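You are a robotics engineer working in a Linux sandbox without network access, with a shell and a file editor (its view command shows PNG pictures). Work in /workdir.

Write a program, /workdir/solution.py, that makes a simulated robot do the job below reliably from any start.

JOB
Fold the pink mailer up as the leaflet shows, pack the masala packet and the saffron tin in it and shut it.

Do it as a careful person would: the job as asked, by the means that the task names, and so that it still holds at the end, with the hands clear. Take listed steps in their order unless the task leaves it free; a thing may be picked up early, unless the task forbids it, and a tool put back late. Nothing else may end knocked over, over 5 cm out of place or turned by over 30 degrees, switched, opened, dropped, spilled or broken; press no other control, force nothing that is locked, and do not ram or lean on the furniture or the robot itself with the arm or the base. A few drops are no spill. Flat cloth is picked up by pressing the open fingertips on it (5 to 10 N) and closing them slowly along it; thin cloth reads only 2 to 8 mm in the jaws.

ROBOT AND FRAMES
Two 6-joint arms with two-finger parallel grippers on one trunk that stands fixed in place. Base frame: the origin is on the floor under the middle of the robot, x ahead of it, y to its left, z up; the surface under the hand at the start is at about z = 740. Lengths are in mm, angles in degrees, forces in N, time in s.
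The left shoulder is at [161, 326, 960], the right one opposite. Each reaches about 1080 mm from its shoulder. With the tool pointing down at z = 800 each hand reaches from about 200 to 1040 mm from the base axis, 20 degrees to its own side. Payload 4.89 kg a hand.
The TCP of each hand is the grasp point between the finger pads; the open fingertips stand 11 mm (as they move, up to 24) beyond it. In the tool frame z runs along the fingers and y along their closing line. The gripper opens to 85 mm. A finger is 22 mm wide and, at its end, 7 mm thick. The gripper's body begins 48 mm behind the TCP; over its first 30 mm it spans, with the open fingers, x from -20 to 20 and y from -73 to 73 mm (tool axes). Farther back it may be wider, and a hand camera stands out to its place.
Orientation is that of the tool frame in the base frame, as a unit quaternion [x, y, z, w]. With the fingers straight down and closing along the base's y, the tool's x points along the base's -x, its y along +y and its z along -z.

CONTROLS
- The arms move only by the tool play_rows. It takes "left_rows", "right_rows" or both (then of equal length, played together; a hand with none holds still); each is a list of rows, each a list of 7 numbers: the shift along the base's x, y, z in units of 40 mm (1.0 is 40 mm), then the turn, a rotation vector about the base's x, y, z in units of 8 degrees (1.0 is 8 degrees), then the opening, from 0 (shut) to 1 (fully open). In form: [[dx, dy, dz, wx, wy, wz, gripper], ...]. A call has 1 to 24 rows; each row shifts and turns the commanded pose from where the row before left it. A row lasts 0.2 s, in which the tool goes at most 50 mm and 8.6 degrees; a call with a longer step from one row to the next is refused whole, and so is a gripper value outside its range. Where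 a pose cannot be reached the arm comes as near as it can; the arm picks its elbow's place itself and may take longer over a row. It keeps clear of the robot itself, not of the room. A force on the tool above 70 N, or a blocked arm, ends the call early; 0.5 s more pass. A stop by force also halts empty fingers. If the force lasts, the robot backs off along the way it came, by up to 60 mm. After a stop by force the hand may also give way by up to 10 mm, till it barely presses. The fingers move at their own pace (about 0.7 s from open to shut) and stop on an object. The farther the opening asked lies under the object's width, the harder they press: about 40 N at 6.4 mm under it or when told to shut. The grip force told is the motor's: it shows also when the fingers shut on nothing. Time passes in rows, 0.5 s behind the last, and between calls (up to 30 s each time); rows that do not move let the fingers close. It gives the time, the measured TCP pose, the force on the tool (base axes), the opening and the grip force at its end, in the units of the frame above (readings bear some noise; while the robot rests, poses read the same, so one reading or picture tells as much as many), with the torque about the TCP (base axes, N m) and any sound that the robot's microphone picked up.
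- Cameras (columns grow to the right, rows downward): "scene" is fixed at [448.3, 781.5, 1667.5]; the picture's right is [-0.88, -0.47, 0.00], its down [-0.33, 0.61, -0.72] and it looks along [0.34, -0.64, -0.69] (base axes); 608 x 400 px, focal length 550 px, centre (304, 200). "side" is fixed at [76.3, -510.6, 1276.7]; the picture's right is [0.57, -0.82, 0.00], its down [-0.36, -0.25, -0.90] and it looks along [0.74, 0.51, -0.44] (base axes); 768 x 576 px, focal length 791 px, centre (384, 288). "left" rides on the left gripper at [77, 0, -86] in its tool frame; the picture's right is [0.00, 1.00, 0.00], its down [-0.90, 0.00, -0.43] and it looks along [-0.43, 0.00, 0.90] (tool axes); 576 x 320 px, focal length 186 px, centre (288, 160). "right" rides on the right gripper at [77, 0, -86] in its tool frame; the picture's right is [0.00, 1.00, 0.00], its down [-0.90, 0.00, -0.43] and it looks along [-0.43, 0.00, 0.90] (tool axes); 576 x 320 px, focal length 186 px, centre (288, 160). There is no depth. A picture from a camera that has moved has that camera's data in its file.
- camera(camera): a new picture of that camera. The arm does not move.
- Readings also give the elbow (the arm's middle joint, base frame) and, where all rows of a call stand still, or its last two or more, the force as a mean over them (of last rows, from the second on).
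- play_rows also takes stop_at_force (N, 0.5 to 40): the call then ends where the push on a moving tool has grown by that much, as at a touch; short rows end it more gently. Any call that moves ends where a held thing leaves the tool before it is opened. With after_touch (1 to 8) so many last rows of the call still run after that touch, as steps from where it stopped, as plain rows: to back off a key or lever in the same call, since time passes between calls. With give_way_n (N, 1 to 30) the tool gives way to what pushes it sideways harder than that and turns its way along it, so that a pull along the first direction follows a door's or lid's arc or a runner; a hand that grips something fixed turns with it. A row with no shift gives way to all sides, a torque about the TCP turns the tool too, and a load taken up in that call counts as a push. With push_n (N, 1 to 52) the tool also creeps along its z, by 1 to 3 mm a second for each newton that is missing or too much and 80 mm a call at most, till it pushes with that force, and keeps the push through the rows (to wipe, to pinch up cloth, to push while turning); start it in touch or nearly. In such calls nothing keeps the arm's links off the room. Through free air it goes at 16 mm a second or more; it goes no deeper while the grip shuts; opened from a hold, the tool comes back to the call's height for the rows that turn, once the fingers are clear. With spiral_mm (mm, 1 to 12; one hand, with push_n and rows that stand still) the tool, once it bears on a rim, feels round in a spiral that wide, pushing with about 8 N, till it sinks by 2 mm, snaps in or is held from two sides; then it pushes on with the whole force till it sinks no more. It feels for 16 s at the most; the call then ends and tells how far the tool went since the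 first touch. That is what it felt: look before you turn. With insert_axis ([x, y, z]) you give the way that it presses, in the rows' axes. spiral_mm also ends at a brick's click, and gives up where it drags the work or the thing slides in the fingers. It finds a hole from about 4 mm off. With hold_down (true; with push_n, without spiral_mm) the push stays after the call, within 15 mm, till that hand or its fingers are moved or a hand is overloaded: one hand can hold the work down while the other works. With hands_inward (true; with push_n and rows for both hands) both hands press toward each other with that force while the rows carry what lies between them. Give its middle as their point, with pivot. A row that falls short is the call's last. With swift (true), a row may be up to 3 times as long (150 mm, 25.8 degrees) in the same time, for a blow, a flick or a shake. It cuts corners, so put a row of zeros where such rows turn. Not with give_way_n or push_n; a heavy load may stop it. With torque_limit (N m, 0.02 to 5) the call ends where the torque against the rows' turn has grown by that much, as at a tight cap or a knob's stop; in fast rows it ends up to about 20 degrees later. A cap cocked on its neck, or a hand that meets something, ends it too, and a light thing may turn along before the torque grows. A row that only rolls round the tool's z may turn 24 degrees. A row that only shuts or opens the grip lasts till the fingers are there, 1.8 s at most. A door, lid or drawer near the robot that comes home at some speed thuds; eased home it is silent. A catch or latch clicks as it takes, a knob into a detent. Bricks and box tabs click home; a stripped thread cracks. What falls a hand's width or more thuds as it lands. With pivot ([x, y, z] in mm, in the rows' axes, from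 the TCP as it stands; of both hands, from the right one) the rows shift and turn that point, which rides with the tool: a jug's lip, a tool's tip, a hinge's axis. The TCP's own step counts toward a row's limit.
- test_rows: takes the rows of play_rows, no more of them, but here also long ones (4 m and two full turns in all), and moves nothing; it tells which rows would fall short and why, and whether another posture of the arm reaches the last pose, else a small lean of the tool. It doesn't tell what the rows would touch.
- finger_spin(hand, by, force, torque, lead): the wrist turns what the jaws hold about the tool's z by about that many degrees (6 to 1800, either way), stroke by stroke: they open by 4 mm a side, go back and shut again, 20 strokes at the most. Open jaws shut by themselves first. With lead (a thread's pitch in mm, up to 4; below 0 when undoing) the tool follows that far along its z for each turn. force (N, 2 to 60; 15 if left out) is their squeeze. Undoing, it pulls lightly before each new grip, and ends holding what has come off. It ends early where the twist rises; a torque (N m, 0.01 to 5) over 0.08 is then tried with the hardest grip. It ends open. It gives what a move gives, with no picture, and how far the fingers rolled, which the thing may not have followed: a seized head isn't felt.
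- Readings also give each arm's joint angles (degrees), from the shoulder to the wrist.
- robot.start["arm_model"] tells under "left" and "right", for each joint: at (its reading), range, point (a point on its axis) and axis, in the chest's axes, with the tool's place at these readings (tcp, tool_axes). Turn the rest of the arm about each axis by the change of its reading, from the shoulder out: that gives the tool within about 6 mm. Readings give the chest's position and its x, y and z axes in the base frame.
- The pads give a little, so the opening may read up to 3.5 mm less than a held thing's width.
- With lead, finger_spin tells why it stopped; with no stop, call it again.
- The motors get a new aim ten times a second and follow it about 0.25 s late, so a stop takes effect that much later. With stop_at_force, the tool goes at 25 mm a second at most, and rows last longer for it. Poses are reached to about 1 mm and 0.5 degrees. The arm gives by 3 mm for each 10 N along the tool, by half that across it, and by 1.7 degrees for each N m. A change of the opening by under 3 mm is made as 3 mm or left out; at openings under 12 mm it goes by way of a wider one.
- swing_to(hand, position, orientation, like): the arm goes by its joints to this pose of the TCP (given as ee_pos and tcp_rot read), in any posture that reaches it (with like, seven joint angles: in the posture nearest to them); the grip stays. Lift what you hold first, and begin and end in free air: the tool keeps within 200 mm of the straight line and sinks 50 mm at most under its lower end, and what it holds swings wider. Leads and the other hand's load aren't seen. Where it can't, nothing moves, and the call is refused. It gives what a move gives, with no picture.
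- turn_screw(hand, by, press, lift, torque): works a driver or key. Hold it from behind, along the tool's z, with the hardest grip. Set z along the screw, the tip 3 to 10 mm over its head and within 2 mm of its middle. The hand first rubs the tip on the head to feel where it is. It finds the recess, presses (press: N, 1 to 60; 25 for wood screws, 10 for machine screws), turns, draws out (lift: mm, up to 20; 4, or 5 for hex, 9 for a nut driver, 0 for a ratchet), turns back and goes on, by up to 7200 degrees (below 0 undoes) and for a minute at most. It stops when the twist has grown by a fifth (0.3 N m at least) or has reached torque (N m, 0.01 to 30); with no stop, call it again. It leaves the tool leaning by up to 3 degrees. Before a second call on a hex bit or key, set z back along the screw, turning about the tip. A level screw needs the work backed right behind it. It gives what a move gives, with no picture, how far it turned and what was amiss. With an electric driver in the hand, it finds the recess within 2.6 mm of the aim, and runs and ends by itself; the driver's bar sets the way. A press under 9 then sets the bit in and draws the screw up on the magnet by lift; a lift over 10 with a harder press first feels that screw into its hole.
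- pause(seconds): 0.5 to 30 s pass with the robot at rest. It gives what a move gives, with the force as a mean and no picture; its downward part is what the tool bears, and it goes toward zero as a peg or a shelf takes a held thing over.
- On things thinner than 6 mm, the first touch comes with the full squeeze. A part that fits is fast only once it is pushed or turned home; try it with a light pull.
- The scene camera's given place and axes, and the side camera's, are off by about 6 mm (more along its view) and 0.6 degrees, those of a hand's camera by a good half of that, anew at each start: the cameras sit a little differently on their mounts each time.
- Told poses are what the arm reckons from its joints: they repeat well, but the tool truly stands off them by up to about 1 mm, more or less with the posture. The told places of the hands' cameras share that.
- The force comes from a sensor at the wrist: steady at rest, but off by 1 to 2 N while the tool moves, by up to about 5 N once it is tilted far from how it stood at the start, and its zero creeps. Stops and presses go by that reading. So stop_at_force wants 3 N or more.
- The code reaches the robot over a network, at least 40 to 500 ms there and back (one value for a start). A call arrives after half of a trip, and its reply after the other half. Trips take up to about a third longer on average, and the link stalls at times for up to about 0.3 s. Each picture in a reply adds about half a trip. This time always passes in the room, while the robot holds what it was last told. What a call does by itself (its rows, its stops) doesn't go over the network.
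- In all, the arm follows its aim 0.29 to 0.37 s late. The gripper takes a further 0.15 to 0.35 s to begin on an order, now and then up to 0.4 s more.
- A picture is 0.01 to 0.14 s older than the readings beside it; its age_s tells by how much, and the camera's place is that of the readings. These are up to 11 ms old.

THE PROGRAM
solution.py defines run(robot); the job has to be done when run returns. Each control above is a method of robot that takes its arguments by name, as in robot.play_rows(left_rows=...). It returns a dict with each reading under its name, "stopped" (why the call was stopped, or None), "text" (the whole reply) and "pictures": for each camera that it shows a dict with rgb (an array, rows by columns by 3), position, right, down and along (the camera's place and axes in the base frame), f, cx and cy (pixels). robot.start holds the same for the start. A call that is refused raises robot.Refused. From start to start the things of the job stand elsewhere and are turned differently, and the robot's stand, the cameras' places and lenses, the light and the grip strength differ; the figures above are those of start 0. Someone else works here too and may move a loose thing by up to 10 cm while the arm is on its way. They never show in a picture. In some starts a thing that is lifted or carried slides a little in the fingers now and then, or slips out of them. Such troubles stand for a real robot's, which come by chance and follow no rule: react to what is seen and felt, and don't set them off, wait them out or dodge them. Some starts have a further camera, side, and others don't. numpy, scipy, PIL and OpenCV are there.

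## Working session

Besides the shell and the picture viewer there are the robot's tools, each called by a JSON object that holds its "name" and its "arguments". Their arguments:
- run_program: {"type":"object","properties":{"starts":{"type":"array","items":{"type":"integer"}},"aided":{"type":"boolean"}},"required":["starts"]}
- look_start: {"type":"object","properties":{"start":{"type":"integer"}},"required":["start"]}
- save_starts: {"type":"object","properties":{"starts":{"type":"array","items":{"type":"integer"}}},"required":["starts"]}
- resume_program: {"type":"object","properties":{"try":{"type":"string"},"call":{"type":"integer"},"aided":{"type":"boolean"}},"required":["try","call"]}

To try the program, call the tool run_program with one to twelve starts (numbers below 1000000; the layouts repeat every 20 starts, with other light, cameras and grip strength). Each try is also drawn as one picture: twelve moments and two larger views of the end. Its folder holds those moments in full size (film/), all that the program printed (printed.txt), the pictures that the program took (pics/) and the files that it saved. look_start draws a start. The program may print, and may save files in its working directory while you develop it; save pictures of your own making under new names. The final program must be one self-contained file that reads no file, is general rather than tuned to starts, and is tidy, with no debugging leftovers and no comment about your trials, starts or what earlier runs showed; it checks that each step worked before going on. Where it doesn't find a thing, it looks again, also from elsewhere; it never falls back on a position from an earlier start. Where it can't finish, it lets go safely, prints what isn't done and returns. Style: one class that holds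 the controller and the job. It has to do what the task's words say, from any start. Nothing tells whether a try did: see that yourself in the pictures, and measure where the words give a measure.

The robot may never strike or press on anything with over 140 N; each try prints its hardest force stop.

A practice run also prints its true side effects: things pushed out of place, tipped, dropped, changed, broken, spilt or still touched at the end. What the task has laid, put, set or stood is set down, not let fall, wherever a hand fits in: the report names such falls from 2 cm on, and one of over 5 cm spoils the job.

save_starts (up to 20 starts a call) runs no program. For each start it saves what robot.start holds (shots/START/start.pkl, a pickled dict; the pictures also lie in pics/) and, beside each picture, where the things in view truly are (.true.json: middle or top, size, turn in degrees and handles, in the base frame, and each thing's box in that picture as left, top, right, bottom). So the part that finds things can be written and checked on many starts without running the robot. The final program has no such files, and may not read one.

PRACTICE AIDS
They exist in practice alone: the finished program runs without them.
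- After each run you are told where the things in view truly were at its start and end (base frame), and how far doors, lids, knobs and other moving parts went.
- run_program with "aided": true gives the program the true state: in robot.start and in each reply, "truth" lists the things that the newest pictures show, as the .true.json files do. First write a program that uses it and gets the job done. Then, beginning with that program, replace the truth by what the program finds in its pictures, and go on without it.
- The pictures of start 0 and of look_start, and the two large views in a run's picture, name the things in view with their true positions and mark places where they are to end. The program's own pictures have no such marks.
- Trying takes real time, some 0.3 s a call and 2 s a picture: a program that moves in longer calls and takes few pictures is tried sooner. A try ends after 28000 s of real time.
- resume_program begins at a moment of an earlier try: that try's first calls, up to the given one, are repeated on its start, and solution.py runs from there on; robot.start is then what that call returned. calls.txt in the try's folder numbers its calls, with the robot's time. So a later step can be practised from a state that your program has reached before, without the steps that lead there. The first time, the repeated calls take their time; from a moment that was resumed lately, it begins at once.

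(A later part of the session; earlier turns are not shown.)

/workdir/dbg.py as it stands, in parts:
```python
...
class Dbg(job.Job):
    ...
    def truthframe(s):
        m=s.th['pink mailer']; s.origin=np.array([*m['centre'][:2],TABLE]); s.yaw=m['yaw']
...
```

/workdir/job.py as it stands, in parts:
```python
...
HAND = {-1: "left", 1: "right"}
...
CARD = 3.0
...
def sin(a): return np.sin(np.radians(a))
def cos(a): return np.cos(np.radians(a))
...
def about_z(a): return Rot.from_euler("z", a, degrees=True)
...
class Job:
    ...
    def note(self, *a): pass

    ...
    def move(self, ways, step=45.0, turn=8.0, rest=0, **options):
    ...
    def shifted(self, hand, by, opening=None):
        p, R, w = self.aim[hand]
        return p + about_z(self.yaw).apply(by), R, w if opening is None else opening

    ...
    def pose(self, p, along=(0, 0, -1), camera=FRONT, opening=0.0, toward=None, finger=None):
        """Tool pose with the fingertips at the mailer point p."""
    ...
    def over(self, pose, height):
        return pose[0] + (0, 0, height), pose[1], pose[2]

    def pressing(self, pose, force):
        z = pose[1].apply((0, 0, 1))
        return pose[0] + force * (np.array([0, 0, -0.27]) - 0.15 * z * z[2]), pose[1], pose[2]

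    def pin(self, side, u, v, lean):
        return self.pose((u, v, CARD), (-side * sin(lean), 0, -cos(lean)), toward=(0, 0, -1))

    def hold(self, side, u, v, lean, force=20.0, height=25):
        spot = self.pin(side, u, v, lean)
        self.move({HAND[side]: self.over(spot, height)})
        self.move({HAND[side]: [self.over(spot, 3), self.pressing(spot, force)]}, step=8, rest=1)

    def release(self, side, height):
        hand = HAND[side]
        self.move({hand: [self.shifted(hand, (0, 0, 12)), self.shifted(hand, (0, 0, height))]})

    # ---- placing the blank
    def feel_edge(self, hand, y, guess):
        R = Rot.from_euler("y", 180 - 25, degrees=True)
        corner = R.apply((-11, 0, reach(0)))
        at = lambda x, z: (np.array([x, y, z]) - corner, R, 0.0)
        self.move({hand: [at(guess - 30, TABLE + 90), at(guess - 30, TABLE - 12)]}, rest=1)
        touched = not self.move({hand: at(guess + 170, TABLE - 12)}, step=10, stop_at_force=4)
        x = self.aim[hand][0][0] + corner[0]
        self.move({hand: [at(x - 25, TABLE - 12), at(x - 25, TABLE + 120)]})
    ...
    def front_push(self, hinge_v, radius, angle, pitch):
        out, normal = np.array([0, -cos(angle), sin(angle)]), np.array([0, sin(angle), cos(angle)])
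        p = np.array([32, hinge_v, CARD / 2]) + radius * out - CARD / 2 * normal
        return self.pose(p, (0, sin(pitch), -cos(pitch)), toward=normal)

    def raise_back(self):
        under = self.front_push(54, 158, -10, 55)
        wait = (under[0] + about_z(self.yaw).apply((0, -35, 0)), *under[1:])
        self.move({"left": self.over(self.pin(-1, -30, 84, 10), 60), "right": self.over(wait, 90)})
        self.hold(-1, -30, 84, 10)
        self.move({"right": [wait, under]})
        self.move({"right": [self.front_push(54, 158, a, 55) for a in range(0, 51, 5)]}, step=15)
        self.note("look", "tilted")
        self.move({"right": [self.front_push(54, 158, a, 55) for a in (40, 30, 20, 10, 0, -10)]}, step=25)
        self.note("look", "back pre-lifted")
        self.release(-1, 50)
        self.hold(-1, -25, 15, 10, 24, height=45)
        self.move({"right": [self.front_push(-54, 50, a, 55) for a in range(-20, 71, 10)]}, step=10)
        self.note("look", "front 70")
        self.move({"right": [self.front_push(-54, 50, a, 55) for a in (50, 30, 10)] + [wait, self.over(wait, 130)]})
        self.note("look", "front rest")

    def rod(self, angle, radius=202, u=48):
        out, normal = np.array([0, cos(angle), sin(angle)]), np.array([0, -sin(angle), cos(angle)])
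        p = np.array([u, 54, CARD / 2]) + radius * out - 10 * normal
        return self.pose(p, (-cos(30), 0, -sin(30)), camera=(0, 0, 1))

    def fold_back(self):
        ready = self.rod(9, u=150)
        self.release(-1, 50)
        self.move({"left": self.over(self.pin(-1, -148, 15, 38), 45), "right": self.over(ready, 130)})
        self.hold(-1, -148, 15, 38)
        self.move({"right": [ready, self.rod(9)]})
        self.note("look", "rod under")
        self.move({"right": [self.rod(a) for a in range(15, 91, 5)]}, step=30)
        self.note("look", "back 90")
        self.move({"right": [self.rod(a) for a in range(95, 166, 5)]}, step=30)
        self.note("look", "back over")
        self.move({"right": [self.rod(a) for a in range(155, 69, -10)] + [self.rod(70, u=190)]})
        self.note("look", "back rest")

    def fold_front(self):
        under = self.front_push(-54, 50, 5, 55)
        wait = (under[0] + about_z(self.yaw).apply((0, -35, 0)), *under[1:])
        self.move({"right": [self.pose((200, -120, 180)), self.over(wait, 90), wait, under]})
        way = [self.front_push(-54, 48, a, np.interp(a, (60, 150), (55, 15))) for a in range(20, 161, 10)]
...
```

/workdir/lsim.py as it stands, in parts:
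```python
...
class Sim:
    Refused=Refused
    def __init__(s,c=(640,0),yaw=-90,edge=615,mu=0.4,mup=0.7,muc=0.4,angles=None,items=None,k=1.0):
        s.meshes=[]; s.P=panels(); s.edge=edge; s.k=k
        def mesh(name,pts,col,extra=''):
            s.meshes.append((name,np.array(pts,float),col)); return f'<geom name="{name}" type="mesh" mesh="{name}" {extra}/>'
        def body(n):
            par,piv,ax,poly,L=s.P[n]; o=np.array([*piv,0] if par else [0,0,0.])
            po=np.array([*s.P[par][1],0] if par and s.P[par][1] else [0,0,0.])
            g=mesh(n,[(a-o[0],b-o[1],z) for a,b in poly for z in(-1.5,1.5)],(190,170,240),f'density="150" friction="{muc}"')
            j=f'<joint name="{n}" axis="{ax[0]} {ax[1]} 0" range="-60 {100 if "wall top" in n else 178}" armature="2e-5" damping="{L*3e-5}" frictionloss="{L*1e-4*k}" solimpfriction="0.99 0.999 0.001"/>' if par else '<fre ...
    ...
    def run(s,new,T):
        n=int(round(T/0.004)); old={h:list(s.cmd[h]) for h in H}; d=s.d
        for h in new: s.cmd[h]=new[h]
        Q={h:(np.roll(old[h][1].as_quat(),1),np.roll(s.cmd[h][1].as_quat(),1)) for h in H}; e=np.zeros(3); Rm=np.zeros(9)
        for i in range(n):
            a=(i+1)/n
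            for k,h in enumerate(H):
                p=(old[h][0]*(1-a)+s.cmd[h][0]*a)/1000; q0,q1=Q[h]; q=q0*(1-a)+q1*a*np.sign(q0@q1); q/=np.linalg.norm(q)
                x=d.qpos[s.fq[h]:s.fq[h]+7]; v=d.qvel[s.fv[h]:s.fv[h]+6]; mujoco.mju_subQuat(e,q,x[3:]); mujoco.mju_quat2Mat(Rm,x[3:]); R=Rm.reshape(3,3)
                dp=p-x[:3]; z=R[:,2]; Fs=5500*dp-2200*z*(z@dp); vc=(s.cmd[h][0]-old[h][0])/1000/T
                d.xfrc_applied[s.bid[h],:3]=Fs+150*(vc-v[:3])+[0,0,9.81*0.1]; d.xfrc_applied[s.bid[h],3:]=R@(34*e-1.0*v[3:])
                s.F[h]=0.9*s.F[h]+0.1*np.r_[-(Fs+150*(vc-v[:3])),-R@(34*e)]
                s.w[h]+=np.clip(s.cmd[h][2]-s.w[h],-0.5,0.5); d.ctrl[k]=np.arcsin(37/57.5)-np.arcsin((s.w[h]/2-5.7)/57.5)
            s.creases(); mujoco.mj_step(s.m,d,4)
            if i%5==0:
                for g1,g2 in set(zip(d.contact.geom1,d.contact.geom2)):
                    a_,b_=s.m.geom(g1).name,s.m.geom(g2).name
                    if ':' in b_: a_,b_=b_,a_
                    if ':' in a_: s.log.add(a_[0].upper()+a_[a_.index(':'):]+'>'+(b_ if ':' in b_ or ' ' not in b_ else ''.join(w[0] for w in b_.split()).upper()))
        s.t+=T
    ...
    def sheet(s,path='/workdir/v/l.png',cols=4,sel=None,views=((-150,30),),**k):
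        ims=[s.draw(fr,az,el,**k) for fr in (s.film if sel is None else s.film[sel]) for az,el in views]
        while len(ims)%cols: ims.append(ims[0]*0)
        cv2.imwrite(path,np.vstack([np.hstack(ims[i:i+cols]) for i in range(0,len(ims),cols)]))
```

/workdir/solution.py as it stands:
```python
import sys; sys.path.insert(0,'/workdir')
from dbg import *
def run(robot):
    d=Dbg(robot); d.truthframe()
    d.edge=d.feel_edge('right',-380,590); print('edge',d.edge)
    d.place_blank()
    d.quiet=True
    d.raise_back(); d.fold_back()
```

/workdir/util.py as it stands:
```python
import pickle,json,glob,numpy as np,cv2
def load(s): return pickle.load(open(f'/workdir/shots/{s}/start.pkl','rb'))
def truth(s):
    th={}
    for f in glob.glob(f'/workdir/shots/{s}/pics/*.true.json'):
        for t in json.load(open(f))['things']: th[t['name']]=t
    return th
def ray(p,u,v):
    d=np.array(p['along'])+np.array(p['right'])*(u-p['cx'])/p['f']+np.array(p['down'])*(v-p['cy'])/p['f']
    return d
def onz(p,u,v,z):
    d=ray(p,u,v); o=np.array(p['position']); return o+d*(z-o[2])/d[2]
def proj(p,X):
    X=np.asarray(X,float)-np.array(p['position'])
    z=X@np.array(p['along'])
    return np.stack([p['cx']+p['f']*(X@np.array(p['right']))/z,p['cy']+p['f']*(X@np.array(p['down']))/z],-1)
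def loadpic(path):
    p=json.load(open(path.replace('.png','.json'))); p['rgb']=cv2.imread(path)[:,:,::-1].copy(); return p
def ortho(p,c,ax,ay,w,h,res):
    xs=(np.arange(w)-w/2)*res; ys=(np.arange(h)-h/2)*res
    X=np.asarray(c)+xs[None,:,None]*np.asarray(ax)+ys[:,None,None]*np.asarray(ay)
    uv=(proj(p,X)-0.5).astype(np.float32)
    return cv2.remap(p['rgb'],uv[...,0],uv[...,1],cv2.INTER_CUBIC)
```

{"name": "run_program", "arguments": {"starts": [4], "aided": true}}

```text
start 4: the program crashed; ended at 8 s after 4 calls; force stops 0; side effects: none; picture: runs/010_start4/film.png
truly, at the start (base frame, mm): pink mailer middle [734.0, -31.0, 741.0], turned -73.0 degrees; masala packet middle [805.0, 284.0, 749.0], turned 86.0 degrees; pink mailer inside top [738.0, -30.0, 743.0], turned -73.0 degrees; saffron tin middle [905.0, -335.0, 749.0], turned -39.0 degrees; pink mailer left inner wall middle [679.0, 153.0, 741.0], turned to 0.0 degrees (shut 90.0, open 0.0); pink mailer left wall top middle [689.0, 119.0, 741.0], turned to 0.0 degrees (shut 90.0, open 0.0); pink mailer left outer wall middle [699.0, 85.0, 741.0], turned to -0.0 degrees (shut 90.0, open 0.0); pink mailer left back ear middle [784.0, 97.0, 741.0], turned to 0.0 degrees (shut 90.0, open 0.0); pink mailer left front ear middle [621.0, 48.0, 741.0], turned to -0.0 degrees (shut 90.0, open 0.0); pink mailer left lid wing middle [869.0, 115.0, 741.0], turned to 0.0 degrees (shut 90.0, open 0.0); pink mailer right inner wall middle [789.0, -215.0, 741.0], turned to 0.0 degrees (shut 90.0, open 0.0); pink mailer right front ear middle [684.0, -160.0, 741.0], turned to -0.0 degrees (shut 90.0, open 0.0); pink mailer right wall top middle [779.0, -181.0, 741.0], turned to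 0.0 degrees (shut 90.0, open 0.0); pink mailer back wall middle [817.0, -6.0, 741.0], turned to -0.0 degrees (shut 90.0, open 0.0); pink mailer right outer wall middle [769.0, -147.0, 741.0], turned to -0.0 degrees (shut 90.0, open 0.0); pink mailer front wall middle [651.0, -56.0, 741.0], turned to 0.0 degrees (shut 90.0, open 0.0)
truly, at the end (base frame, mm): pink mailer middle [734.0, -31.0, 741.0], turned -73.0 degrees; masala packet middle [805.0, 284.0, 749.0], turned 86.0 degrees; pink mailer inside top [738.0, -30.0, 743.0], turned -73.0 degrees; saffron tin middle [905.0, -335.0, 749.0], turned -39.0 degrees; pink mailer left inner wall middle [679.0, 153.0, 741.0], turned to 0.0 degrees (shut 90.0, open 0.0); pink mailer left wall top middle [689.0, 119.0, 741.0], turned to 0.0 degrees (shut 90.0, open 0.0); pink mailer left outer wall middle [699.0, 85.0, 741.0], turned to -0.0 degrees (shut 90.0, open 0.0); pink mailer right front ear middle [684.0, -160.0, 741.0], turned to -0.0 degrees (shut 90.0, open 0.0); pink mailer left back ear middle [784.0, 97.0, 741.0], turned to 0.0 degrees (shut 90.0, open 0.0); pink mailer right inner wall middle [789.0, -215.0, 741.0], turned to 0.0 degrees (shut 90.0, open 0.0); pink mailer left front ear middle [621.0, 48.0, 741.0], turned to -0.0 degrees (shut 90.0, open 0.0); pink mailer left lid wing middle [869.0, 115.0, 741.0], turned to 0.0 degrees (shut 90.0, open 0.0); pink mailer right wall top middle [779.0, -181.0, 741.0], turned to 0.0 degrees (shut 90.0, open 0.0); pink mailer right outer wall middle [769.0, -147.0, 741.0], turned to -0.0 degrees (shut 90.0, open 0.0); pink mailer back wall middle [817.0, -6.0, 741.0], turned to -0.0 degrees (shut 90.0, open 0.0); pink mailer front wall middle [651.0, -56.0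, 741.0], turned to 0.0 degrees (shut 90.0, open 0.0)
truly, parts that move: pink mailer left inner wall turns from 90 (shut) to 0 (open) degrees: 0 at the start, 0 to 0 on the way, 0 at the end; pink mailer left wall top turns from 90 (shut) to 0 (open) degrees: 0 at the start, 0 to 0 on the way, 0 at the end; pink mailer left outer wall turns from 90 (shut) to 0 (open) degrees: -0 at the start, -0 to -0 on the way, -0 at the end; pink mailer left back ear turns from 90 (shut) to 0 (open) degrees: 0 at the start, 0 to 0 on the way, 0 at the end; pink mailer left front ear turns from 90 (shut) to 0 (open) degrees: -0 at the start, -0 to -0 on the way, -0 at the end; pink mailer left lid wing turns from 90 (shut) to 0 (open) degrees: 0 at the start, 0 to 0 on the way, 0 at the end; pink mailer right inner wall turns from 90 (shut) to 0 (open) degrees: 0 at the start, 0 to 0 on the way, 0 at the end; pink mailer right front ear turns from 90 (shut) to 0 (open) degrees: -0 at the start, -0 to -0 on the way, -0 at the end
1 t=2.8 L(-237,40,236.4) F(-0.2,-0.3,0.0) w85.3 R(279,-278,-17.3) F(-0.2,-0.2,0.2) w0.0
2 t=6.3 L(-237,40,236.3) F(0.0,-0.2,0.0) w85.3 R(297,-221,-17.2) F(-0.7,-1.2,0.0) w0.0 STOP stopped in row 7 (right hand): the force on the tool changed by as much as was asked; the 
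3 t=7.8 L(-237,40,236.2) F(-0.3,-0.1,0.3) w85.3 R(290,-245,115.5) F(-0.3,-0.3,-0.7) w0.0
edge 619.9038394451635
Traceback (most recent call last):
  File "solution.py", line 6, in run
    d.place_blank()
    ~~~~~~~~~~~~~^^
  File "/workdir/job.py", line 142, in place_blank
    self.find_blank()
    ~~~~~~~~~~~~~~~^^
  File "/workdir/dbg.py", line 13, in find_blank
    s.note('look','blank'); s.truthframe(); print('   blank',s.origin,s.yaw)
    ~~~~~~^^^^^^^^^^^^^^^^
  File "/workdir/dbg.py", line 35, in note
    if hasattr(s.robot,'film'): s.robot.film[-1]=(tag,)+s.robot.film[-1][1:]
                                                        ~~~~~~~~~~~~^^^^
TypeError: 'function' object is not subscriptable
```

```bash
cd /workdir && sed -i "s/if hasattr(s.robot,'film'):/if type(s.robot).__name__=='Sim':/" dbg.py
```

```text
(no output)
```

{"name": "run_program", "arguments": {"starts": [4], "aided": true}}

```text
start 4: the program ran to its end; ended at 81 s after 51 calls; force stops 0; side effects: gift mailer left side is still touched; gift mailer left roll is still touched; picture: runs/011_start4/film.png
truly, at the start (base frame, mm): pink mailer middle [734.0, -31.0, 741.0], turned -73.0 degrees; masala packet middle [805.0, 284.0, 749.0], turned 86.0 degrees; pink mailer inside top [738.0, -30.0, 743.0], turned -73.0 degrees; saffron tin middle [905.0, -335.0, 749.0], turned -39.0 degrees; pink mailer left inner wall middle [679.0, 153.0, 741.0], turned to 0.0 degrees (shut 90.0, open 0.0); pink mailer left wall top middle [689.0, 119.0, 741.0], turned to 0.0 degrees (shut 90.0, open 0.0); pink mailer left outer wall middle [699.0, 85.0, 741.0], turned to -0.0 degrees (shut 90.0, open 0.0); pink mailer left back ear middle [784.0, 97.0, 741.0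], turned to 0.0 degrees (shut 90.0, open 0.0); pink mailer left front ear middle [621.0, 48.0, 741.0], turned to -0.0 degrees (shut 90.0, open 0.0); pink mailer left lid wing middle [869.0, 115.0, 741.0], turned to 0.0 degrees (shut 90.0, open 0.0); pink mailer right inner wall middle [789.0, -215.0, 741.0], turned to 0.0 degrees (shut 90.0, open 0.0); pink mailer right front ear middle [684.0, -160.0, 741.0], turned to -0.0 degrees (shut 90.0, open 0.0); pink mailer right wall top middle [779.0, -181.0, 741.0], turned to 0.0 degrees (shut 90.0, open 0.0); pink mailer back wall middle [817.0, -6.0, 741.0], turned to -0.0 degrees (shut 90.0, open 0.0); pink mailer right outer wall middle [769.0, -147.0, 741.0], turned to -0.0 degrees (shut 90.0, open 0.0); pink mailer front wall middle [651.0, -56.0, 741.0], turned to 0.0 degrees (shut 90.0, open 0.0)
truly, at the end (base frame, mm): pink mailer middle [622.0, 3.0, 741.0], turned -98.0 degrees; masala packet middle [805.0, 284.0, 749.0], turned 86.0 degrees; pink mailer inside top [626.0, 2.0, 743.0], turned -98.0 degrees; saffron tin middle [905.0, -335.0, 749.0], turned -39.0 degrees; pink mailer left wall top middle [644.0, 158.0, 742.0], turned to 1.1 degrees (shut 90.0, open 0.0); pink mailer left inner wall middle [649.0, 193.0, 742.0], turned to 0.1 degrees (shut 90.0, open 0.0); pink mailer left outer wall middle [639.0, 123.0, 741.0], turned to -0.0 degrees (shut 90.0, open 0.0); pink mailer left back ear middle [701.0, 102.0, 771.0], turned to -1.4 degrees (shut 90.0, open 0.0); pink mailer left front ear middle [557.0, 122.0, 758.0], turned to 0.0 degrees (shut 90.0, open 0.0); pink mailer left lid wing middle [713.0, 92.0, 855.0], turned to 0.1 degrees (shut 90.0, open 0.0); pink mailer right lid wing middle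 [685.0, -108.0, 856.0], turned to 0.0 degrees (shut 90.0, open 0.0); pink mailer back wall middle [686.0, -6.0, 773.0], turned to 71.6 degrees (shut 90.0, open 0.0); pink mailer front wall middle [541.0, 14.0, 758.0], turned to 31.2 degrees (shut 90.0, open 0.0); pink mailer lid middle [699.0, -8.0, 856.0], turned to 14.4 degrees (shut 90.0, open 0.0); pink mailer tuck flap middle [704.0, -9.0, 937.0], turned to 1.3 degrees (shut 90.0, open 0.0); pink mailer right back ear middle [670.0, -114.0, 771.0], turned to -0.9 degrees (shut 90.0, open 0.0)
truly, parts that move: pink mailer left inner wall turns from 90 (shut) to 0 (open) degrees: 0 at the start, 0 to 0.3 on the way, 0.1 at the end; pink mailer left wall top turns from 90 (shut) to 0 (open) degrees: 0 at the start, -0.3 to 1.1 on the way, 1.1 at the end; pink mailer left outer wall turns from 90 (shut) to 0 (open) degrees: -0 at the start, -0.1 to 6 on the way, -0 at the end; pink mailer left back ear turns from 90 (shut) to 0 (open) degrees: 0 at the start, -6.9 to 0.1 on the way, -1.4 at the end; pink mailer left front ear turns from 90 (shut) to 0 (open) degrees: -0 at the start, -0 to -0 on the way, 0 at the end; pink mailer left lid wing turns from 90 (shut) to 0 (open) degrees: 0 at the start, 0 to 0.1 on the way, 0.1 at the end; pink mailer right inner wall turns from 90 (shut) to 0 (open) degrees: 0 at the start, 0 to 0.3 on the way, 0.1 at the end; pink mailer right front ear turns from 90 (shut) to 0 (open) degrees: -0 at the start, -0 to -0 on the way, 0 at the end
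2.8) F(-0.2,-0.4,-0.2) w0.0 R(132,-116,62.9) F(0.2,-0.8,-0.6) w0.0
 #9 [blank] d(-38.7,-58.2,2.0) -13.0deg tilt 0  
   blank [667. -11. 740.] -86.0
10 t=17.4 L(-192,22,43.6) F(-0.0,-0.1,0.4) w0.0 R(191,22,43.1) F(-0.8,-0.5,0.3) w0.0
11 t=19.0 L(-192,22,2.0) F(-0.6,-1.5,8.9) w0.0 R(191,22,2.7) F(0.8,-3.8,9.9) w0.0
12 t=20.6 L(-201,11,2.2) F(2.4,1.6,8.0) w0.0 R(180,-15,2.8) F(0.7,4.1,9.2) w0.0
13 t=21.9 L(-203,9,63.0) F(-0.2,-0.5,-0.8) w0.0 R(179,-18,63.5) F(-0.2,-0.2,-0.4) w0.0
 #14 [blank] d(-8.2,-16.5,2.0) -2.0deg tilt 0  
   blank [650.  -4. 740.] -88.0
15 t=23.1 L(-192,22,43.3) F(0.2,-0.5,0.3) w0.0 R(191,22,43.1) F(0.0,0.4,0.3) w0.0
16 t=24.7 L(-191,22,2.2) F(-0.5,-2.1,8.3) w0.0 R(191,22,2.8) F(0.7,-2.0,10.1) w0.0
17 t=25.8 L(-194,20,2.1) F(3.0,2.5,8.5) w0.0 R(188,7,2.9) F(1.7,3.3,9.8) w0.0
18 t=27.2 L(-195,19,62.6) F(0.3,-0.3,-0.1) w0.0 R(187,5,63.0) F(-0.2,-0.6,-0.7) w0.0
 #19 [blank] d(-3.2,-4.9,2.0) -1.0deg tilt 0  
   blank [645.  -1. 740.] -89.0
20 t=28.4 L(-191,22,43.6) F(-0.4,0.4,0.3) w0.0 R(191,22,43.8) F(-0.3,-0.7,-0.1) w0.0
21 t=29.9 L(-191,22,1.9) F(-0.5,-1.8,9.6) w0.0 R(191,22,2.7) F(1.0,-4.1,11.1) w0.0
22 t=31.1 L(-191,22,1.9) F(0.3,-0.4,9.9) w0.0 R(191,17,2.8) F(1.9,4.7,10.1) w0.0
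23 t=32.4 L(-192,20,63.0) F(-0.0,-0.4,-0.1) w0.0 R(190,13,63.3) F(-0.2,-0.2,-0.6) w0.0
 #24 [blank] d(-0.0,-2.0,2.0) -1.0deg tilt 0  
   blank [643.  -1. 740.] -90.0
 #30 [tilted] d(0.0,19.0,42.0) 1.0deg tilt 48 BW=48 FW=6  L(-23,85,2.2) F(-3.5,-1.6,13.6) w0.0 R(31,-55,113.3) F(-1.4,-2.8,-0.6) w0.0 
 #32 [back pre-lifted] d(1.0,3.0,18.0) 1.0deg tilt 18 BW=18  L(-23,85,2.0) F(-2.9,-1.7,13.2) w0.0 R(32,-107,-35.2) F(-1.1,-0.9,0.7) w0.0 
 #37 [front 70] d(2.0,2.0,2.0) 1.0deg tilt 0 FW=67 BW=17  L(-17,17,2.1) F(-2.2,-1.2,15.7) w0.0 R(32,-79,40.1) F(-0.0,-3.9,-3.2) w0.0 
 #39 [front rest] d(2.0,2.0,1.0) 1.0deg tilt 0 BW=17 FW=32  L(-17,17,2.1) F(-2.3,-0.3,15.1) w0.0 R(32,-143,94.3) F(-0.4,-1.0,-0.1) w0.0 
 #45 [rod under] d(2.0,2.0,1.0) 1.0deg tilt 0 BW=16 FW=31  L(-142,15,4.3) F(-2.4,-2.9,12.2) w0.0 R(49,256,23.8) F(0.3,-1.0,0.3) w0.0 
 #47 [back 90] d(1.0,-0.0,12.0) 1.0deg tilt 6 LOW=6 LBE=-6 L=8 BW=84 FW=31  L(-142,15,4.3) F(-1.1,-2.7,11.7) w0.0 R(49,65,204.4) F(2.1,1.0,2.1) w0.0 
 #49 [back over] d(-4.0,-21.0,1.0) -8.0deg tilt 0 LBE=-7 FW=31 L=35  L(-143,17,4.1) F(-5.1,1.4,10.4) w0.0 R(48,-137,64.4) F(1.6,-1.0,3.8) w0.0 
 #51 [back rest] d(-4.0,-21.0,1.0) -8.0deg tilt 0 BW=72 FW=31 L=14  L(-142,16,4.1) F(-6.0,0.8,10.4) w0.0 R(190,134,188.3) F(0.3,-0.8,1.0) w0.0
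```

```bash
cd /workdir && head -16 runs/011_start4/printed.txt | cut -c1-170; python3 sheet.py last side 4 700 0 800 300; tail -5 runs/011_start4/calls.txt | cut -c1-200
```

```text
1 t=2.7 L(-237,40,236.4) F(0.0,-0.2,0.2) w85.3 R(280,-278,-16.9) F(-0.4,0.1,0.3) w0.0
2 t=6.3 L(-237,40,236.3) F(-0.2,-0.2,-0.1) w85.3 R(297,-221,-17.0) F(-0.0,-2.1,-0.3) w0.0 STOP stopped in row 8 (right hand): the force on the tool changed by as much as 
3 t=8.0 L(-237,40,236.4) F(-0.2,-0.4,0.0) w85.3 R(290,-245,116.0) F(-0.3,-0.5,-0.8) w0.0
edge 620.0038394451634
 #4 [blank] d(0.0,0.0,1.0) 0.0deg tilt 0  
   blank [734. -31. 740.] -73.0
5 t=10.6 L(-192,22,42.9) F(-0.2,-0.0,-0.3) w0.0 R(191,22,42.7) F(0.4,-0.3,-0.3) w0.0
6 t=12.1 L(-191,22,2.0) F(-1.4,-2.5,8.9) w0.0 R(190,22,2.7) F(-0.4,-3.1,9.3) w0.0
7 t=14.7 L(-232,-2,2.2) F(3.6,1.7,8.5) w0.0 R(133,-113,2.7) F(2.8,3.0,9.5) w0.0
8 t=16.0 L(-234,-4,62.8) F(-0.2,-0.4,-0.2) w0.0 R(132,-116,62.9) F(0.2,-0.8,-0.6) w0.0
 #9 [blank] d(-38.7,-58.2,2.0) -13.0deg tilt 0  
   blank [667. -11. 740.] -86.0
10 t=17.4 L(-192,22,43.6) F(-0.0,-0.1,0.4) w0.0 R(191,22,43.1) F(-0.8,-0.5,0.3) w0.0
11 t=19.0 L(-192,22,2.0) F(-0.6,-1.5,8.9) w0.0 R(191,22,2.7) F(0.8,-3.8,9.9) w0.0
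12 t=20.6 L(-201,11,2.2) F(2.4,1.6,8.0) w0.0 R(180,-15,2.8) F(0.7,4.1,9.2) w0.0
13 t=21.9 L(-203,9,63.0) F(-0.2,-0.5,-0.8) w0.0 R(179,-18,63.5) F(-0.2,-0.2,-0.4) w0.0
/workdir/runs/011_start4 14
47 72.9 s camera
48 76.7 s play_rows
49 76.8 s camera
50 80.3 s play_rows
51 80.6 s camera
```

View /workdir/v/s.png

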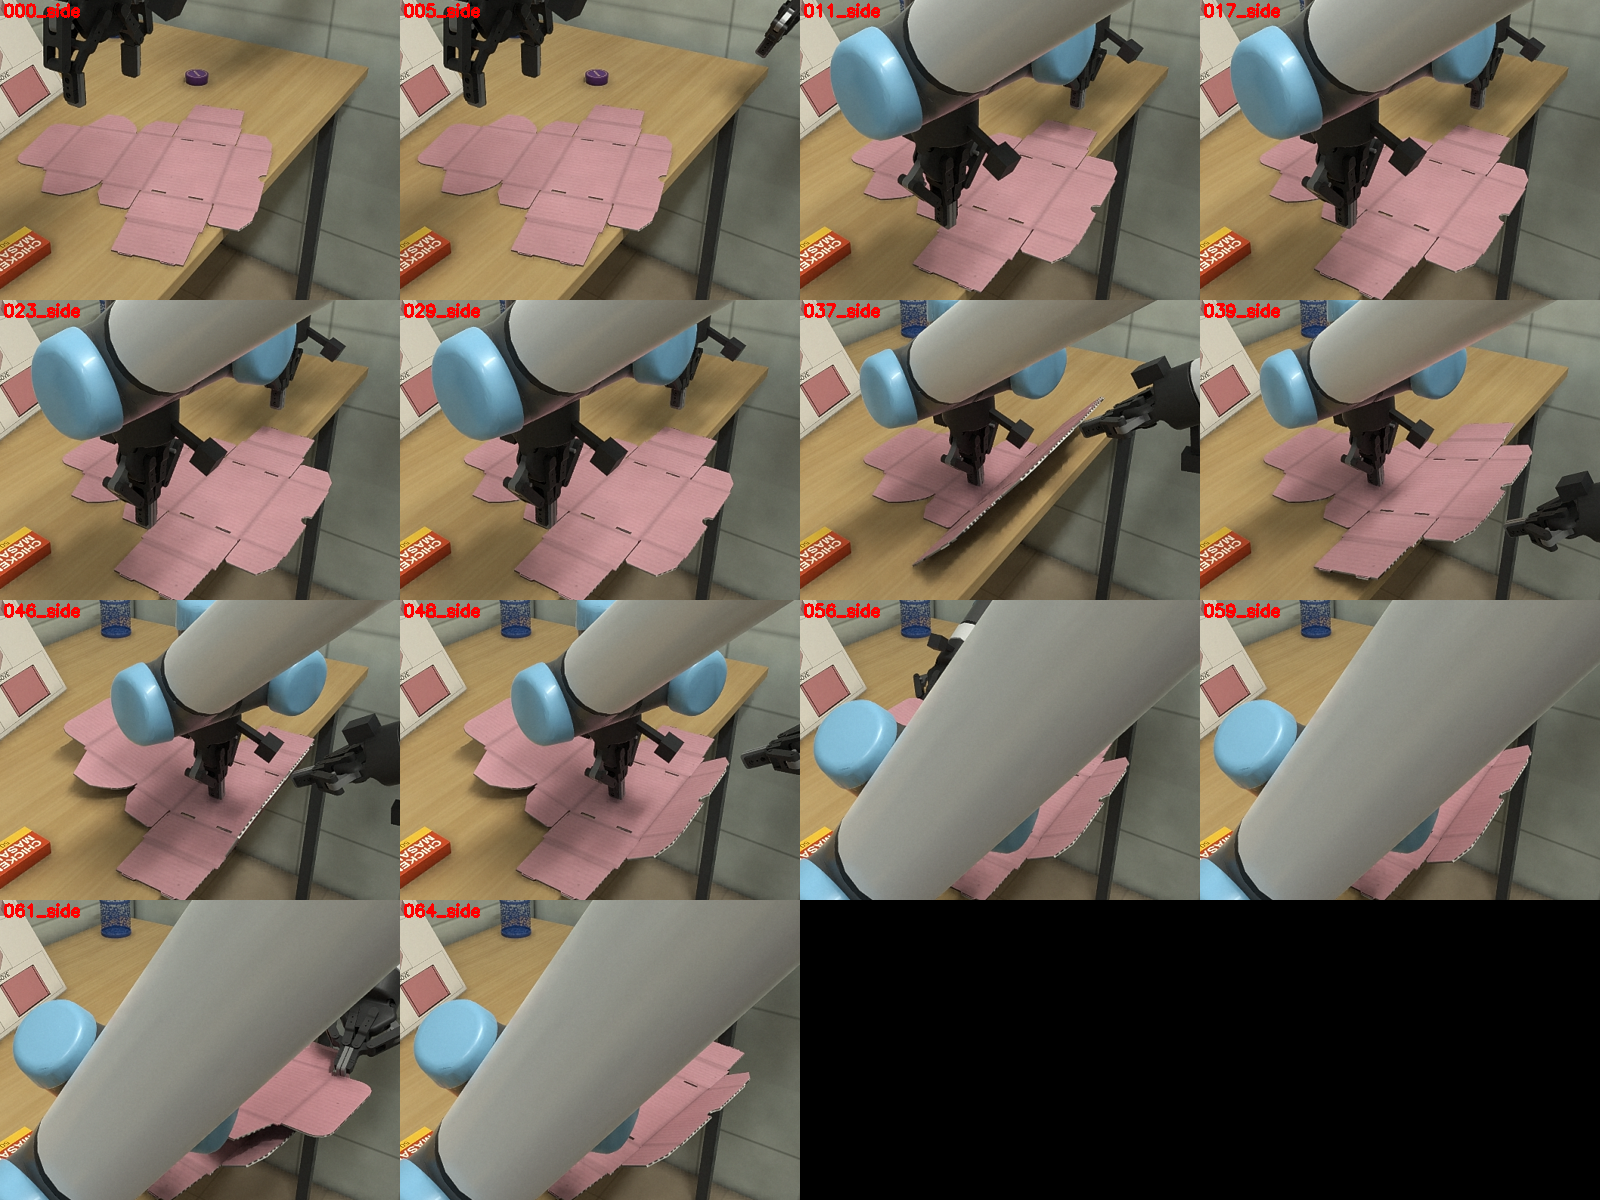

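```bash
cd /workdir && python3 - <<'EOF'
s=open('job.py').read()
a=s.index('    def pressing(');
s=s[:a]+'''    def pressing(self, pose, force):
        z = pose[1].apply((0, 0, 1))
        return pose[0] + force * (np.array([0, 0, -0.42]) - 0.15 * z * z[2]), pose[1], pose[2]

    def pin(self, u, v, lean=0.0, pitch=0.0):
        along = (-np.sign(u) * sin(lean), cos(lean) * sin(pitch), -cos(lean) * cos(pitch))
        return self.pose((u, v, CARD), along, toward=(0, 0, -1))

    def hold(self, hand, spot, force=20.0, height=25):
        self.move({hand: self.over(spot, height)})
        self.move({hand: [self.over(spot, 3), self.pressing(spot, force)]}, step=10, rest=1)

    def release(self, hand, height):
        self.move({hand: [self.shifted(hand, (0, 0, 14)), self.shifted(hand, (0, 0, height))]})

'''+s[s.index('    # ---- placing the blank'):s.index('    def raise_back')]+'''    def raise_back(self):
        under = self.front_push(54, 158, -10, 55)
        wait = (under[0] + about_z(self.yaw).apply((0, -35, 0)), *under[1:])
        spot = self.pin(-30, 84, 10)
        self.move({"left": self.over(spot, 60), "right": self.over(wait, 90)})
        self.hold("left", spot)
        self.move({"right": [wait, under]})
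        self.move({"right": [self.front_push(54, 158, a, 55) for a in range(0, 51, 5)]}, step=15)
        self.move({"right": [self.front_push(54, 158, a, 55) for a in (40, 30, 20, 10, 0)] + [wait, self.over(wait, 140)]})
        self.note("look", "back pre-lifted")

    def rod(self, angle, radius=202, u=48):
        out, normal = np.array([0, cos(angle), sin(angle)]), np.array([0, -sin(angle), cos(angle)])
        p = np.array([u, 54, CARD / 2]) + radius * out - 10 * normal
        return self.pose(p, (-cos(30), 0, -sin(30)), camera=(0, 0, 1))

    def fold_back(self):
        ready = self.rod(8, u=150)
        spot = self.pin(-25, 0, 0, 60)
        self.release("left", 100)
        self.move({"left": self.over(self.pin(-25, 0, 0, 30), 100), "right": self.over(ready, 130)})
        self.hold("left", spot, height=45)
        self.move({"right": [ready, self.rod(8)]})
        self.note("look", "rod under")
        self.move({"right": [self.rod(a) for a in range(15, 141, 5)]}, step=30)
        self.note("look", "back over")
        self.move({"right": [self.rod(a) for a in range(130, 59, -10)] + [self.rod(60, u=190)]})
        self.note("look", "back rest")

    def fold_front(self):
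        under = self.front_push(-54, 50, -30, 55)
        wait = (under[0] + about_z(self.yaw).apply((0, -35, 0)), *under[1:])
        spot = self.pin(-35, 18, 18, 5)
        self.release("left", 40)
        self.hold("left", spot, 24)
        self.move({"right": [self.pose((200, -120, 180)), self.over(wait, 110), wait, under]})
        way = [self.front_push(-54, 48, a, np.interp(a, (60, 130), (55, 35))) for a in range(-20, 141, 10)]
        self.move({"right": way}, step=12)
        self.note("look", "front over")
        self.move({"right": way[-2:7:-2] + [self.over(wait, 60), self.over(wait, 140)]})
        self.note("look", "front rest")

    def ear_push(self, side, end, angle, wall=72, radius=37, height=22):
        up, inward = np.array([0, end * cos(wall), sin(wall)]), np.array([0, -end * sin(wall), cos(wall)])
        across = np.array([side, 0, 0])
        out, normal = across * cos(angle) + inward * sin(angle), inward * cos(angle) - across * sin(angle)
        p = np.array([side * 85, end * 54, CARD / 2]) + height * up + radius * out - CARD / 2 * normal
        return self.pose(p, (-side * cos(35), 0, -sin(35)), toward=normal)

    def fold_ears(self, side):
        hand = HAND[side]
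        far = lambda v, z: self.pose((side * 165, v, z), (-side * cos(35), 0, -sin(35)))
        self.move({hand: [far(-95, 140), far(-95, 22)]})
        for end in (-1, 1):
            self.move({hand: [self.ear_push(side, end, -25, height=28)] + [self.ear_push(side, end, a) for a in range(0, 171, 10)]}, step=12)
            self.note("look", "ear over")
            self.move({hand: [self.ear_push(side, end, a) for a in range(150, 49, -20)] + [far(0, 30), far(95, 22) if end < 0 else far(0, 110)]})
        self.note("look", "ears rest")
'''
open('job.py','w').write(s)
s=open('lsim.py').read()
s=s.replace("mu=0.4,mup=0.7","mu=0.45,mup=0.7").replace("Fs=5500*dp-2200*z*(z@dp)","Fs=2400*dp-630*z*(z@dp)").replace("Fs+150*","Fs+110*")
open('lsim.py','w').write(s)
EOF
cat > t2.py <<'EOF'
from dbg import *
import lsim,time
s=lsim.Sim(c=(640,0),edge=620); d=Dbg(s); d.quiet=True; d.truthframe(); t0=time.time()
d.raise_back(); d.fold_back(); d.fold_front(); d.fold_ears(1)
print(time.time()-t0,s.t); s.sheet(cols=3)
EOF
python3 t2.py
```

```text
 #7 [back pre-lifted] d(-0.3,2.6,18.5) -0.1deg tilt 18 BW=18  L(-23,84,4.1) F(-0.3,-0.1,19.9) w0.0 R(32,-143,103.6) F(-0.0,0.0,-0.0) w0.0 L:P>BW R:N>FW R:P>FW
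 #13 [rod under] d(-0.3,-0.8,1.6) 0.0deg tilt 0 BW=20  L(-25,6,12.6) F(-0.0,-0.2,19.8) w0.0 R(48,255,19.7) F(0.0,-0.0,0.0) w0.0 L:P>BW L:N>base L:P>base
 #16 [back over] d(-0.4,-0.7,1.6) 0.4deg tilt 0 BW=130 L=10 TF=15  L(-25,5,12.7) F(-0.3,-1.6,18.9) w0.0 R(48,-92,141.1) F(-0.3,6.1,4.5) w0.0 L:N>base L:P>base R:Nfol>TF L:box>TF L:box>lid R:N>TF
 #18 [back rest] d(-0.4,-0.8,1.6) 0.3deg tilt 0 BW=68 TF=3  L(-25,5,12.6) F(-0.1,-0.5,19.8) w0.0 R(190,164,171.5) F(-0.0,0.0,-0.0) w0.0 L:N>base L:P>base L:box>TF L:box>lid R:Nfol>TF R:N>TF
 #25 [front over] d(-0.5,0.5,1.6) 1.2deg tilt 0 FW=135 BW=64 TF=3 LFE=-4 RFE=-4  L(-28,25,5.8) F(-0.1,1.1,24.1) w0.0 R(32,-28,31.2) F(-0.7,-7.0,3.1) w0.0 L:N>base L:P>base R:N>FW R:P>FW
 #27 [front rest] d(-0.7,0.6,1.5) 1.4deg tilt 0 FW=75 BW=65 TF=3  L(-28,25,5.8) F(-0.3,0.6,24.0) w0.0 R(32,-138,106.2) F(-0.0,0.0,-0.0) w0.0 L:P>base R:N>FW R:P>FW
 #31 [ear over] d(-1.6,0.6,1.6) 1.5deg tilt 0 FW=59 BW=65 TF=3 RFE=165  L(-28,25,5.8) F(-0.9,-0.2,24.0) w0.0 R(45,-42,31.4) F(0.3,0.9,0.8) w0.0 L:P>base R:N>RFE R:Pfol>RFE R:P>RFE
 #35 [ear over] d(-2.2,0.6,1.5) 1.7deg tilt 0 FW=71 BW=54 TF=3 RFE=90 RBE=155  L(-28,25,5.8) F(-0.7,0.0,23.9) w0.0 R(45,42,31.5) F(0.6,-0.8,1.0) w0.0 L:P>base R:N>RFE R:P>RFE L:box>LLW R:N>RBE R:Pfol>RBE R:P>RBE
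 #37 [ears rest] d(-2.3,0.7,1.6) 1.8deg tilt 0 FW=71 BW=63 TF=3 RFE=90 RBE=89  L(-28,25,5.8) F(-0.7,0.0,24.1) w0.0 R(165,-0,110.0) F(-0.0,0.0,-0.0) w0.0 L:P>base R:N>RBE R:P>RBE
11.423429489135742 62.00000000000029
```

View /workdir/v/l.png

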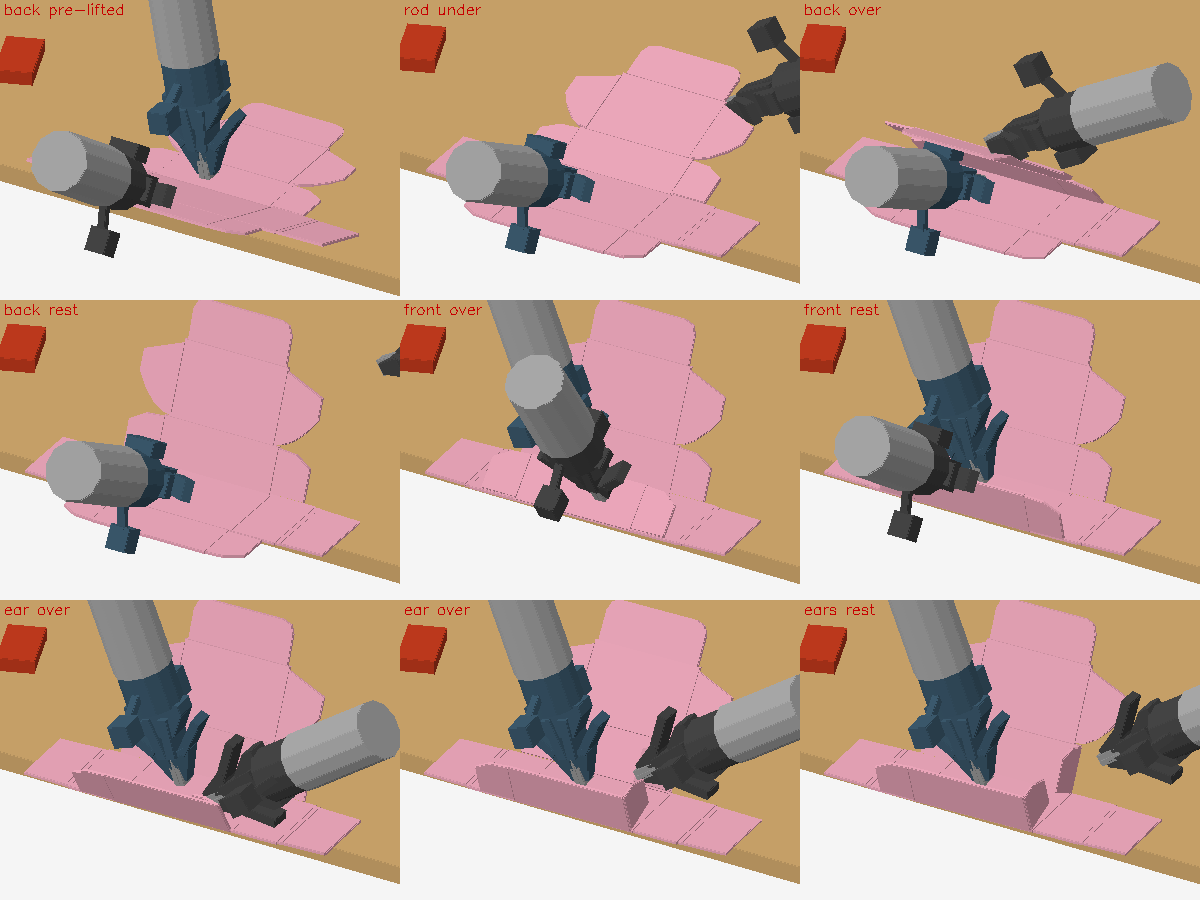

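```bash
cd /workdir && python3 - <<'EOF'
s=open('job.py').read()
s=s.replace("spot = self.pin(-25, 0, 0, 60)","spot = self.pin(-25, -1, 0, 66)")
s=s.replace("spot = self.pin(-35, 18, 18, 5)","spot = self.pin(-35, 14, 18, 10)")
s+='''
    def wall_push(self, side, u, v, z, pitch, toward, opening=50.0):
        return self.pose((side * u, v, z), (0, sin(pitch), -cos(pitch)), opening=opening, finger=(-side, 0, 0), toward=toward)

    def roll_wall(self, side):
        hand = HAND[side]
        up, down = (0, 0, 1), (0, 0, -1)
        self.move({hand: [self.wall_push(side, 200, -80, 90, 65, up), self.wall_push(side, 200, -80, -14, 65, up), self.wall_push(side, 200, -34, -14, 65, up)]})
        way = [self.wall_push(side, 88 + 112 * cos(a) + 5 * sin(a), np.interp(a, (45, 90), (-34, -8)), 112 * sin(a), np.interp(a, (20, 90), (65, 30)), up) for a in range(0, 91, 10)]
        self.move({hand: way}, step=20)
        self.note("look", "side up")
        self.move({hand: [self.wall_push(side, 88 - 46 * sin(b) + 4 * cos(b), 0, 67 + 44 * cos(b) + 2 * sin(b), 30, down) for b in range(15, 91, 15)]}, step=10)
        self.note("look", "inner 90")
        self.move({hand: [self.wall_push(side, u, 0, z, 30, down) for u, z in ((41, 56), (43, 45), (47, 34))]}, step=10)
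        self.note("look", "inner 130")
        pinch = lambda u, opening: self.pose((side * u, 0, 30), (0, sin(30), -cos(30)), opening=opening, toward=down)
        self.move({hand: pinch(78, 34)}, rest=3)
        self.note("look", "inner 150")
        self.move({hand: pinch(84.8, 16)}, rest=3)
        self.note("look", "inner 170")
        self.move({hand: pinch(84.8, 0)}, rest=3)
        self.note("look", "pinched")
'''
open('job.py','w').write(s)
EOF
cat > t2.py <<'EOF'
from dbg import *
import lsim,time
s=lsim.Sim(c=(640,0),edge=620); d=Dbg(s); d.quiet=True; d.truthframe(); t0=time.time()
d.raise_back(); d.fold_back(); d.fold_front(); d.fold_ears(1); d.roll_wall(1)
print(time.time()-t0,s.t); s.sheet(cols=3,sel=slice(-6,None),views=((165,35),),span=400)
EOF
python3 t2.py
```

```text
 #7 [back pre-lifted] d(-0.3,2.6,18.5) -0.1deg tilt 18 BW=18  L(-23,84,4.1) F(-0.3,-0.1,19.9) w0.0 R(32,-143,103.6) F(-0.0,0.0,-0.0) w0.0 L:P>BW R:N>FW R:P>FW
 #13 [rod under] d(-0.3,-0.8,1.6) 0.0deg tilt 0 BW=20  L(-25,3,13.1) F(-0.0,-0.3,19.8) w0.0 R(48,255,19.7) F(0.0,-0.0,0.0) w0.0 L:P>BW L:N>base L:P>base
 #16 [back over] d(-0.5,-0.4,1.6) 0.6deg tilt 0 BW=132 L=13 TF=3 LBE=-2 RBE=-2  L(-25,4,13.1) F(-0.4,-0.1,19.8) w0.0 R(48,-94,139.6) F(-0.0,0.3,1.3) w0.0 L:N>base L:P>base R:Nfol>TF R:N>TF
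 #18 [back rest] d(-0.5,-0.5,1.6) 0.5deg tilt 0 BW=70  L(-25,3,13.1) F(-0.2,-0.3,19.8) w0.0 R(190,164,171.5) F(-0.0,0.0,-0.0) w0.0 L:N>base L:P>base R:Nfol>TF R:N>TF
 #25 [front over] d(-0.6,0.7,1.6) 1.3deg tilt 0 FW=135 BW=66 LFE=-4 RFE=-4  L(-28,25,6.7) F(-0.1,1.1,23.6) w0.0 R(32,-28,31.2) F(-0.8,-6.8,3.1) w0.0 L:N>base L:P>base R:N>FW R:P>FW
 #27 [front rest] d(-0.7,0.7,1.6) 1.5deg tilt 0 FW=75 BW=66  L(-29,25,6.7) F(-0.3,0.6,23.5) w0.0 R(32,-138,106.2) F(-0.0,0.0,-0.0) w0.0 L:P>base R:N>FW R:P>FW
 #31 [ear over] d(-1.6,0.8,1.6) 1.6deg tilt 0 FW=59 BW=67 RFE=165  L(-29,25,6.7) F(-0.9,-0.1,23.5) w0.0 R(45,-42,31.4) F(0.3,0.9,0.8) w0.0 L:P>base R:N>RFE R:Pfol>RFE R:P>RFE
 #35 [ear over] d(-2.2,0.7,1.6) 1.7deg tilt 0 FW=71 BW=56 RFE=91 RBE=156  L(-29,25,6.7) F(-0.7,0.0,23.5) w0.0 R(45,42,31.5) F(0.7,-0.8,1.0) w0.0 L:P>base R:N>RFE R:P>RFE R:N>RBE R:Pfol>RBE R:P>RBE
 #37 [ears rest] d(-2.3,0.8,1.6) 1.8deg tilt 0 FW=71 BW=65 RFE=90 RBE=89  L(-29,25,6.7) F(-0.7,0.0,23.5) w0.0 R(165,-0,110.0) F(-0.0,0.0,-0.0) w0.0 L:P>base R:N>RBE R:P>RBE
 #40 [side up] d(-0.4,7.3,1.6) 6.9deg tilt 0 FW=71 BW=65 RFE=99 RBE=97 ROW=93 RWT=6 RIW=6  L(-28,27,6.7) F(1.2,5.2,23.8) w0.0 R(122,-18,107.1) F(0.8,-0.7,1.0) w50.0 L:P>base R:Pfol>RIW R:P>RIW
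 #42 [inner 90] d(-0.8,6.8,1.6) 6.8deg tilt 0 FW=54 BW=51 RFE=143 RBE=141 ROW=124 RWT=7 RIW=3  L(-28,25,6.8) F(-0.5,1.4,23.6) w0.0 R(71,9,77.8) F(1.4,-0.1,6.1) w50.0 L:Ncoup>RIW L:P>base R:Pfol>RIW R:P>RIW
 #44 [inner 130] d(-0.8,6.6,1.5) 6.7deg tilt 0 FW=40 BW=35 RFE=153 RBE=151 ROW=138 RWT=-8 RIW=-8  L(-29,25,6.9) F(-1.5,-0.2,23.6) w0.0 R(77,9,48.0) F(3.4,0.5,16.1) w50.1 L:Ncoup>RIW L:P>base R:Pcoup>RIW R:Pfol>RIW R:P>RIW R:P>ROW R:P>RWT
 #46 [inner 150] d(-0.7,6.4,1.6) 6.5deg tilt 0 FW=41 BW=37 RFE=150 RBE=148 ROW=135 RWT=-6 RIW=-6  L(-29,24,6.8) F(-1.9,-0.9,23.6) w0.0 R(80,9,41.8) F(4.7,0.0,12.0) w33.7 L:Ncoup>RIW L:P>base R:P>ROW
 #48 [inner 170] d(-0.8,6.1,1.6) 6.2deg tilt 0 FW=50 BW=45 RFE=139 RBE=136 ROW=123  L(-29,24,6.7) F(-1.4,-0.8,23.4) w0.0 R(86,9,37.7) F(3.1,-0.4,4.0) w15.7 L:Ncoup>RIW L:P>base R:Pcoup>RIW R:Pfol>ROW R:P>ROW
 #50 [pinched] d(-0.9,6.2,1.6) 6.2deg tilt 0 FW=54 BW=49 RFE=133 RBE=130 ROW=118 RWT=8 RIW=6  L(-29,25,6.7) F(-1.2,-0.5,23.4) w0.0 R(85,9,36.7) F(0.9,-1.0,2.1) w0.0 L:P>base R:Pcoup>RIW R:Pfol>ROW R:Pfol>RWT
13.690253973007202 77.30000000000045
```

```bash
cd /workdir && python3 - <<'EOF'
s=open('job.py').read()
s=s.replace("np.interp(a, (45, 90), (-34, -8)), 112 * sin(a), np.interp(a, (20, 90), (65, 30)), up)","-34, 112 * sin(a), 65, up)")
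s=s.replace("""        self.note("look", "side up")
""","""        self.note("look", "side up")
        self.move({hand: self.wall_push(side, 93, -15, 108, 45, down)})
""")
s=s.replace("self.wall_push(side, 88 - 46 * sin(b) + 4 * cos(b), 0,","self.wall_push(side, 88 - 46 * sin(b) + 4 * cos(b), -10,")
open('job.py','w').write(s)
EOF
cat > solution.py <<'EOF'
import sys; sys.path.insert(0,'/workdir')
from dbg import *
def run(robot):
    d=Dbg(robot); d.truthframe(); d.edge=620; d.cams=('scene',)
    d.quiet=True
    d.raise_back(); d.fold_back(); d.fold_front(); d.fold_ears(1); d.roll_wall(1)
EOF
```

```text
(no output)
```

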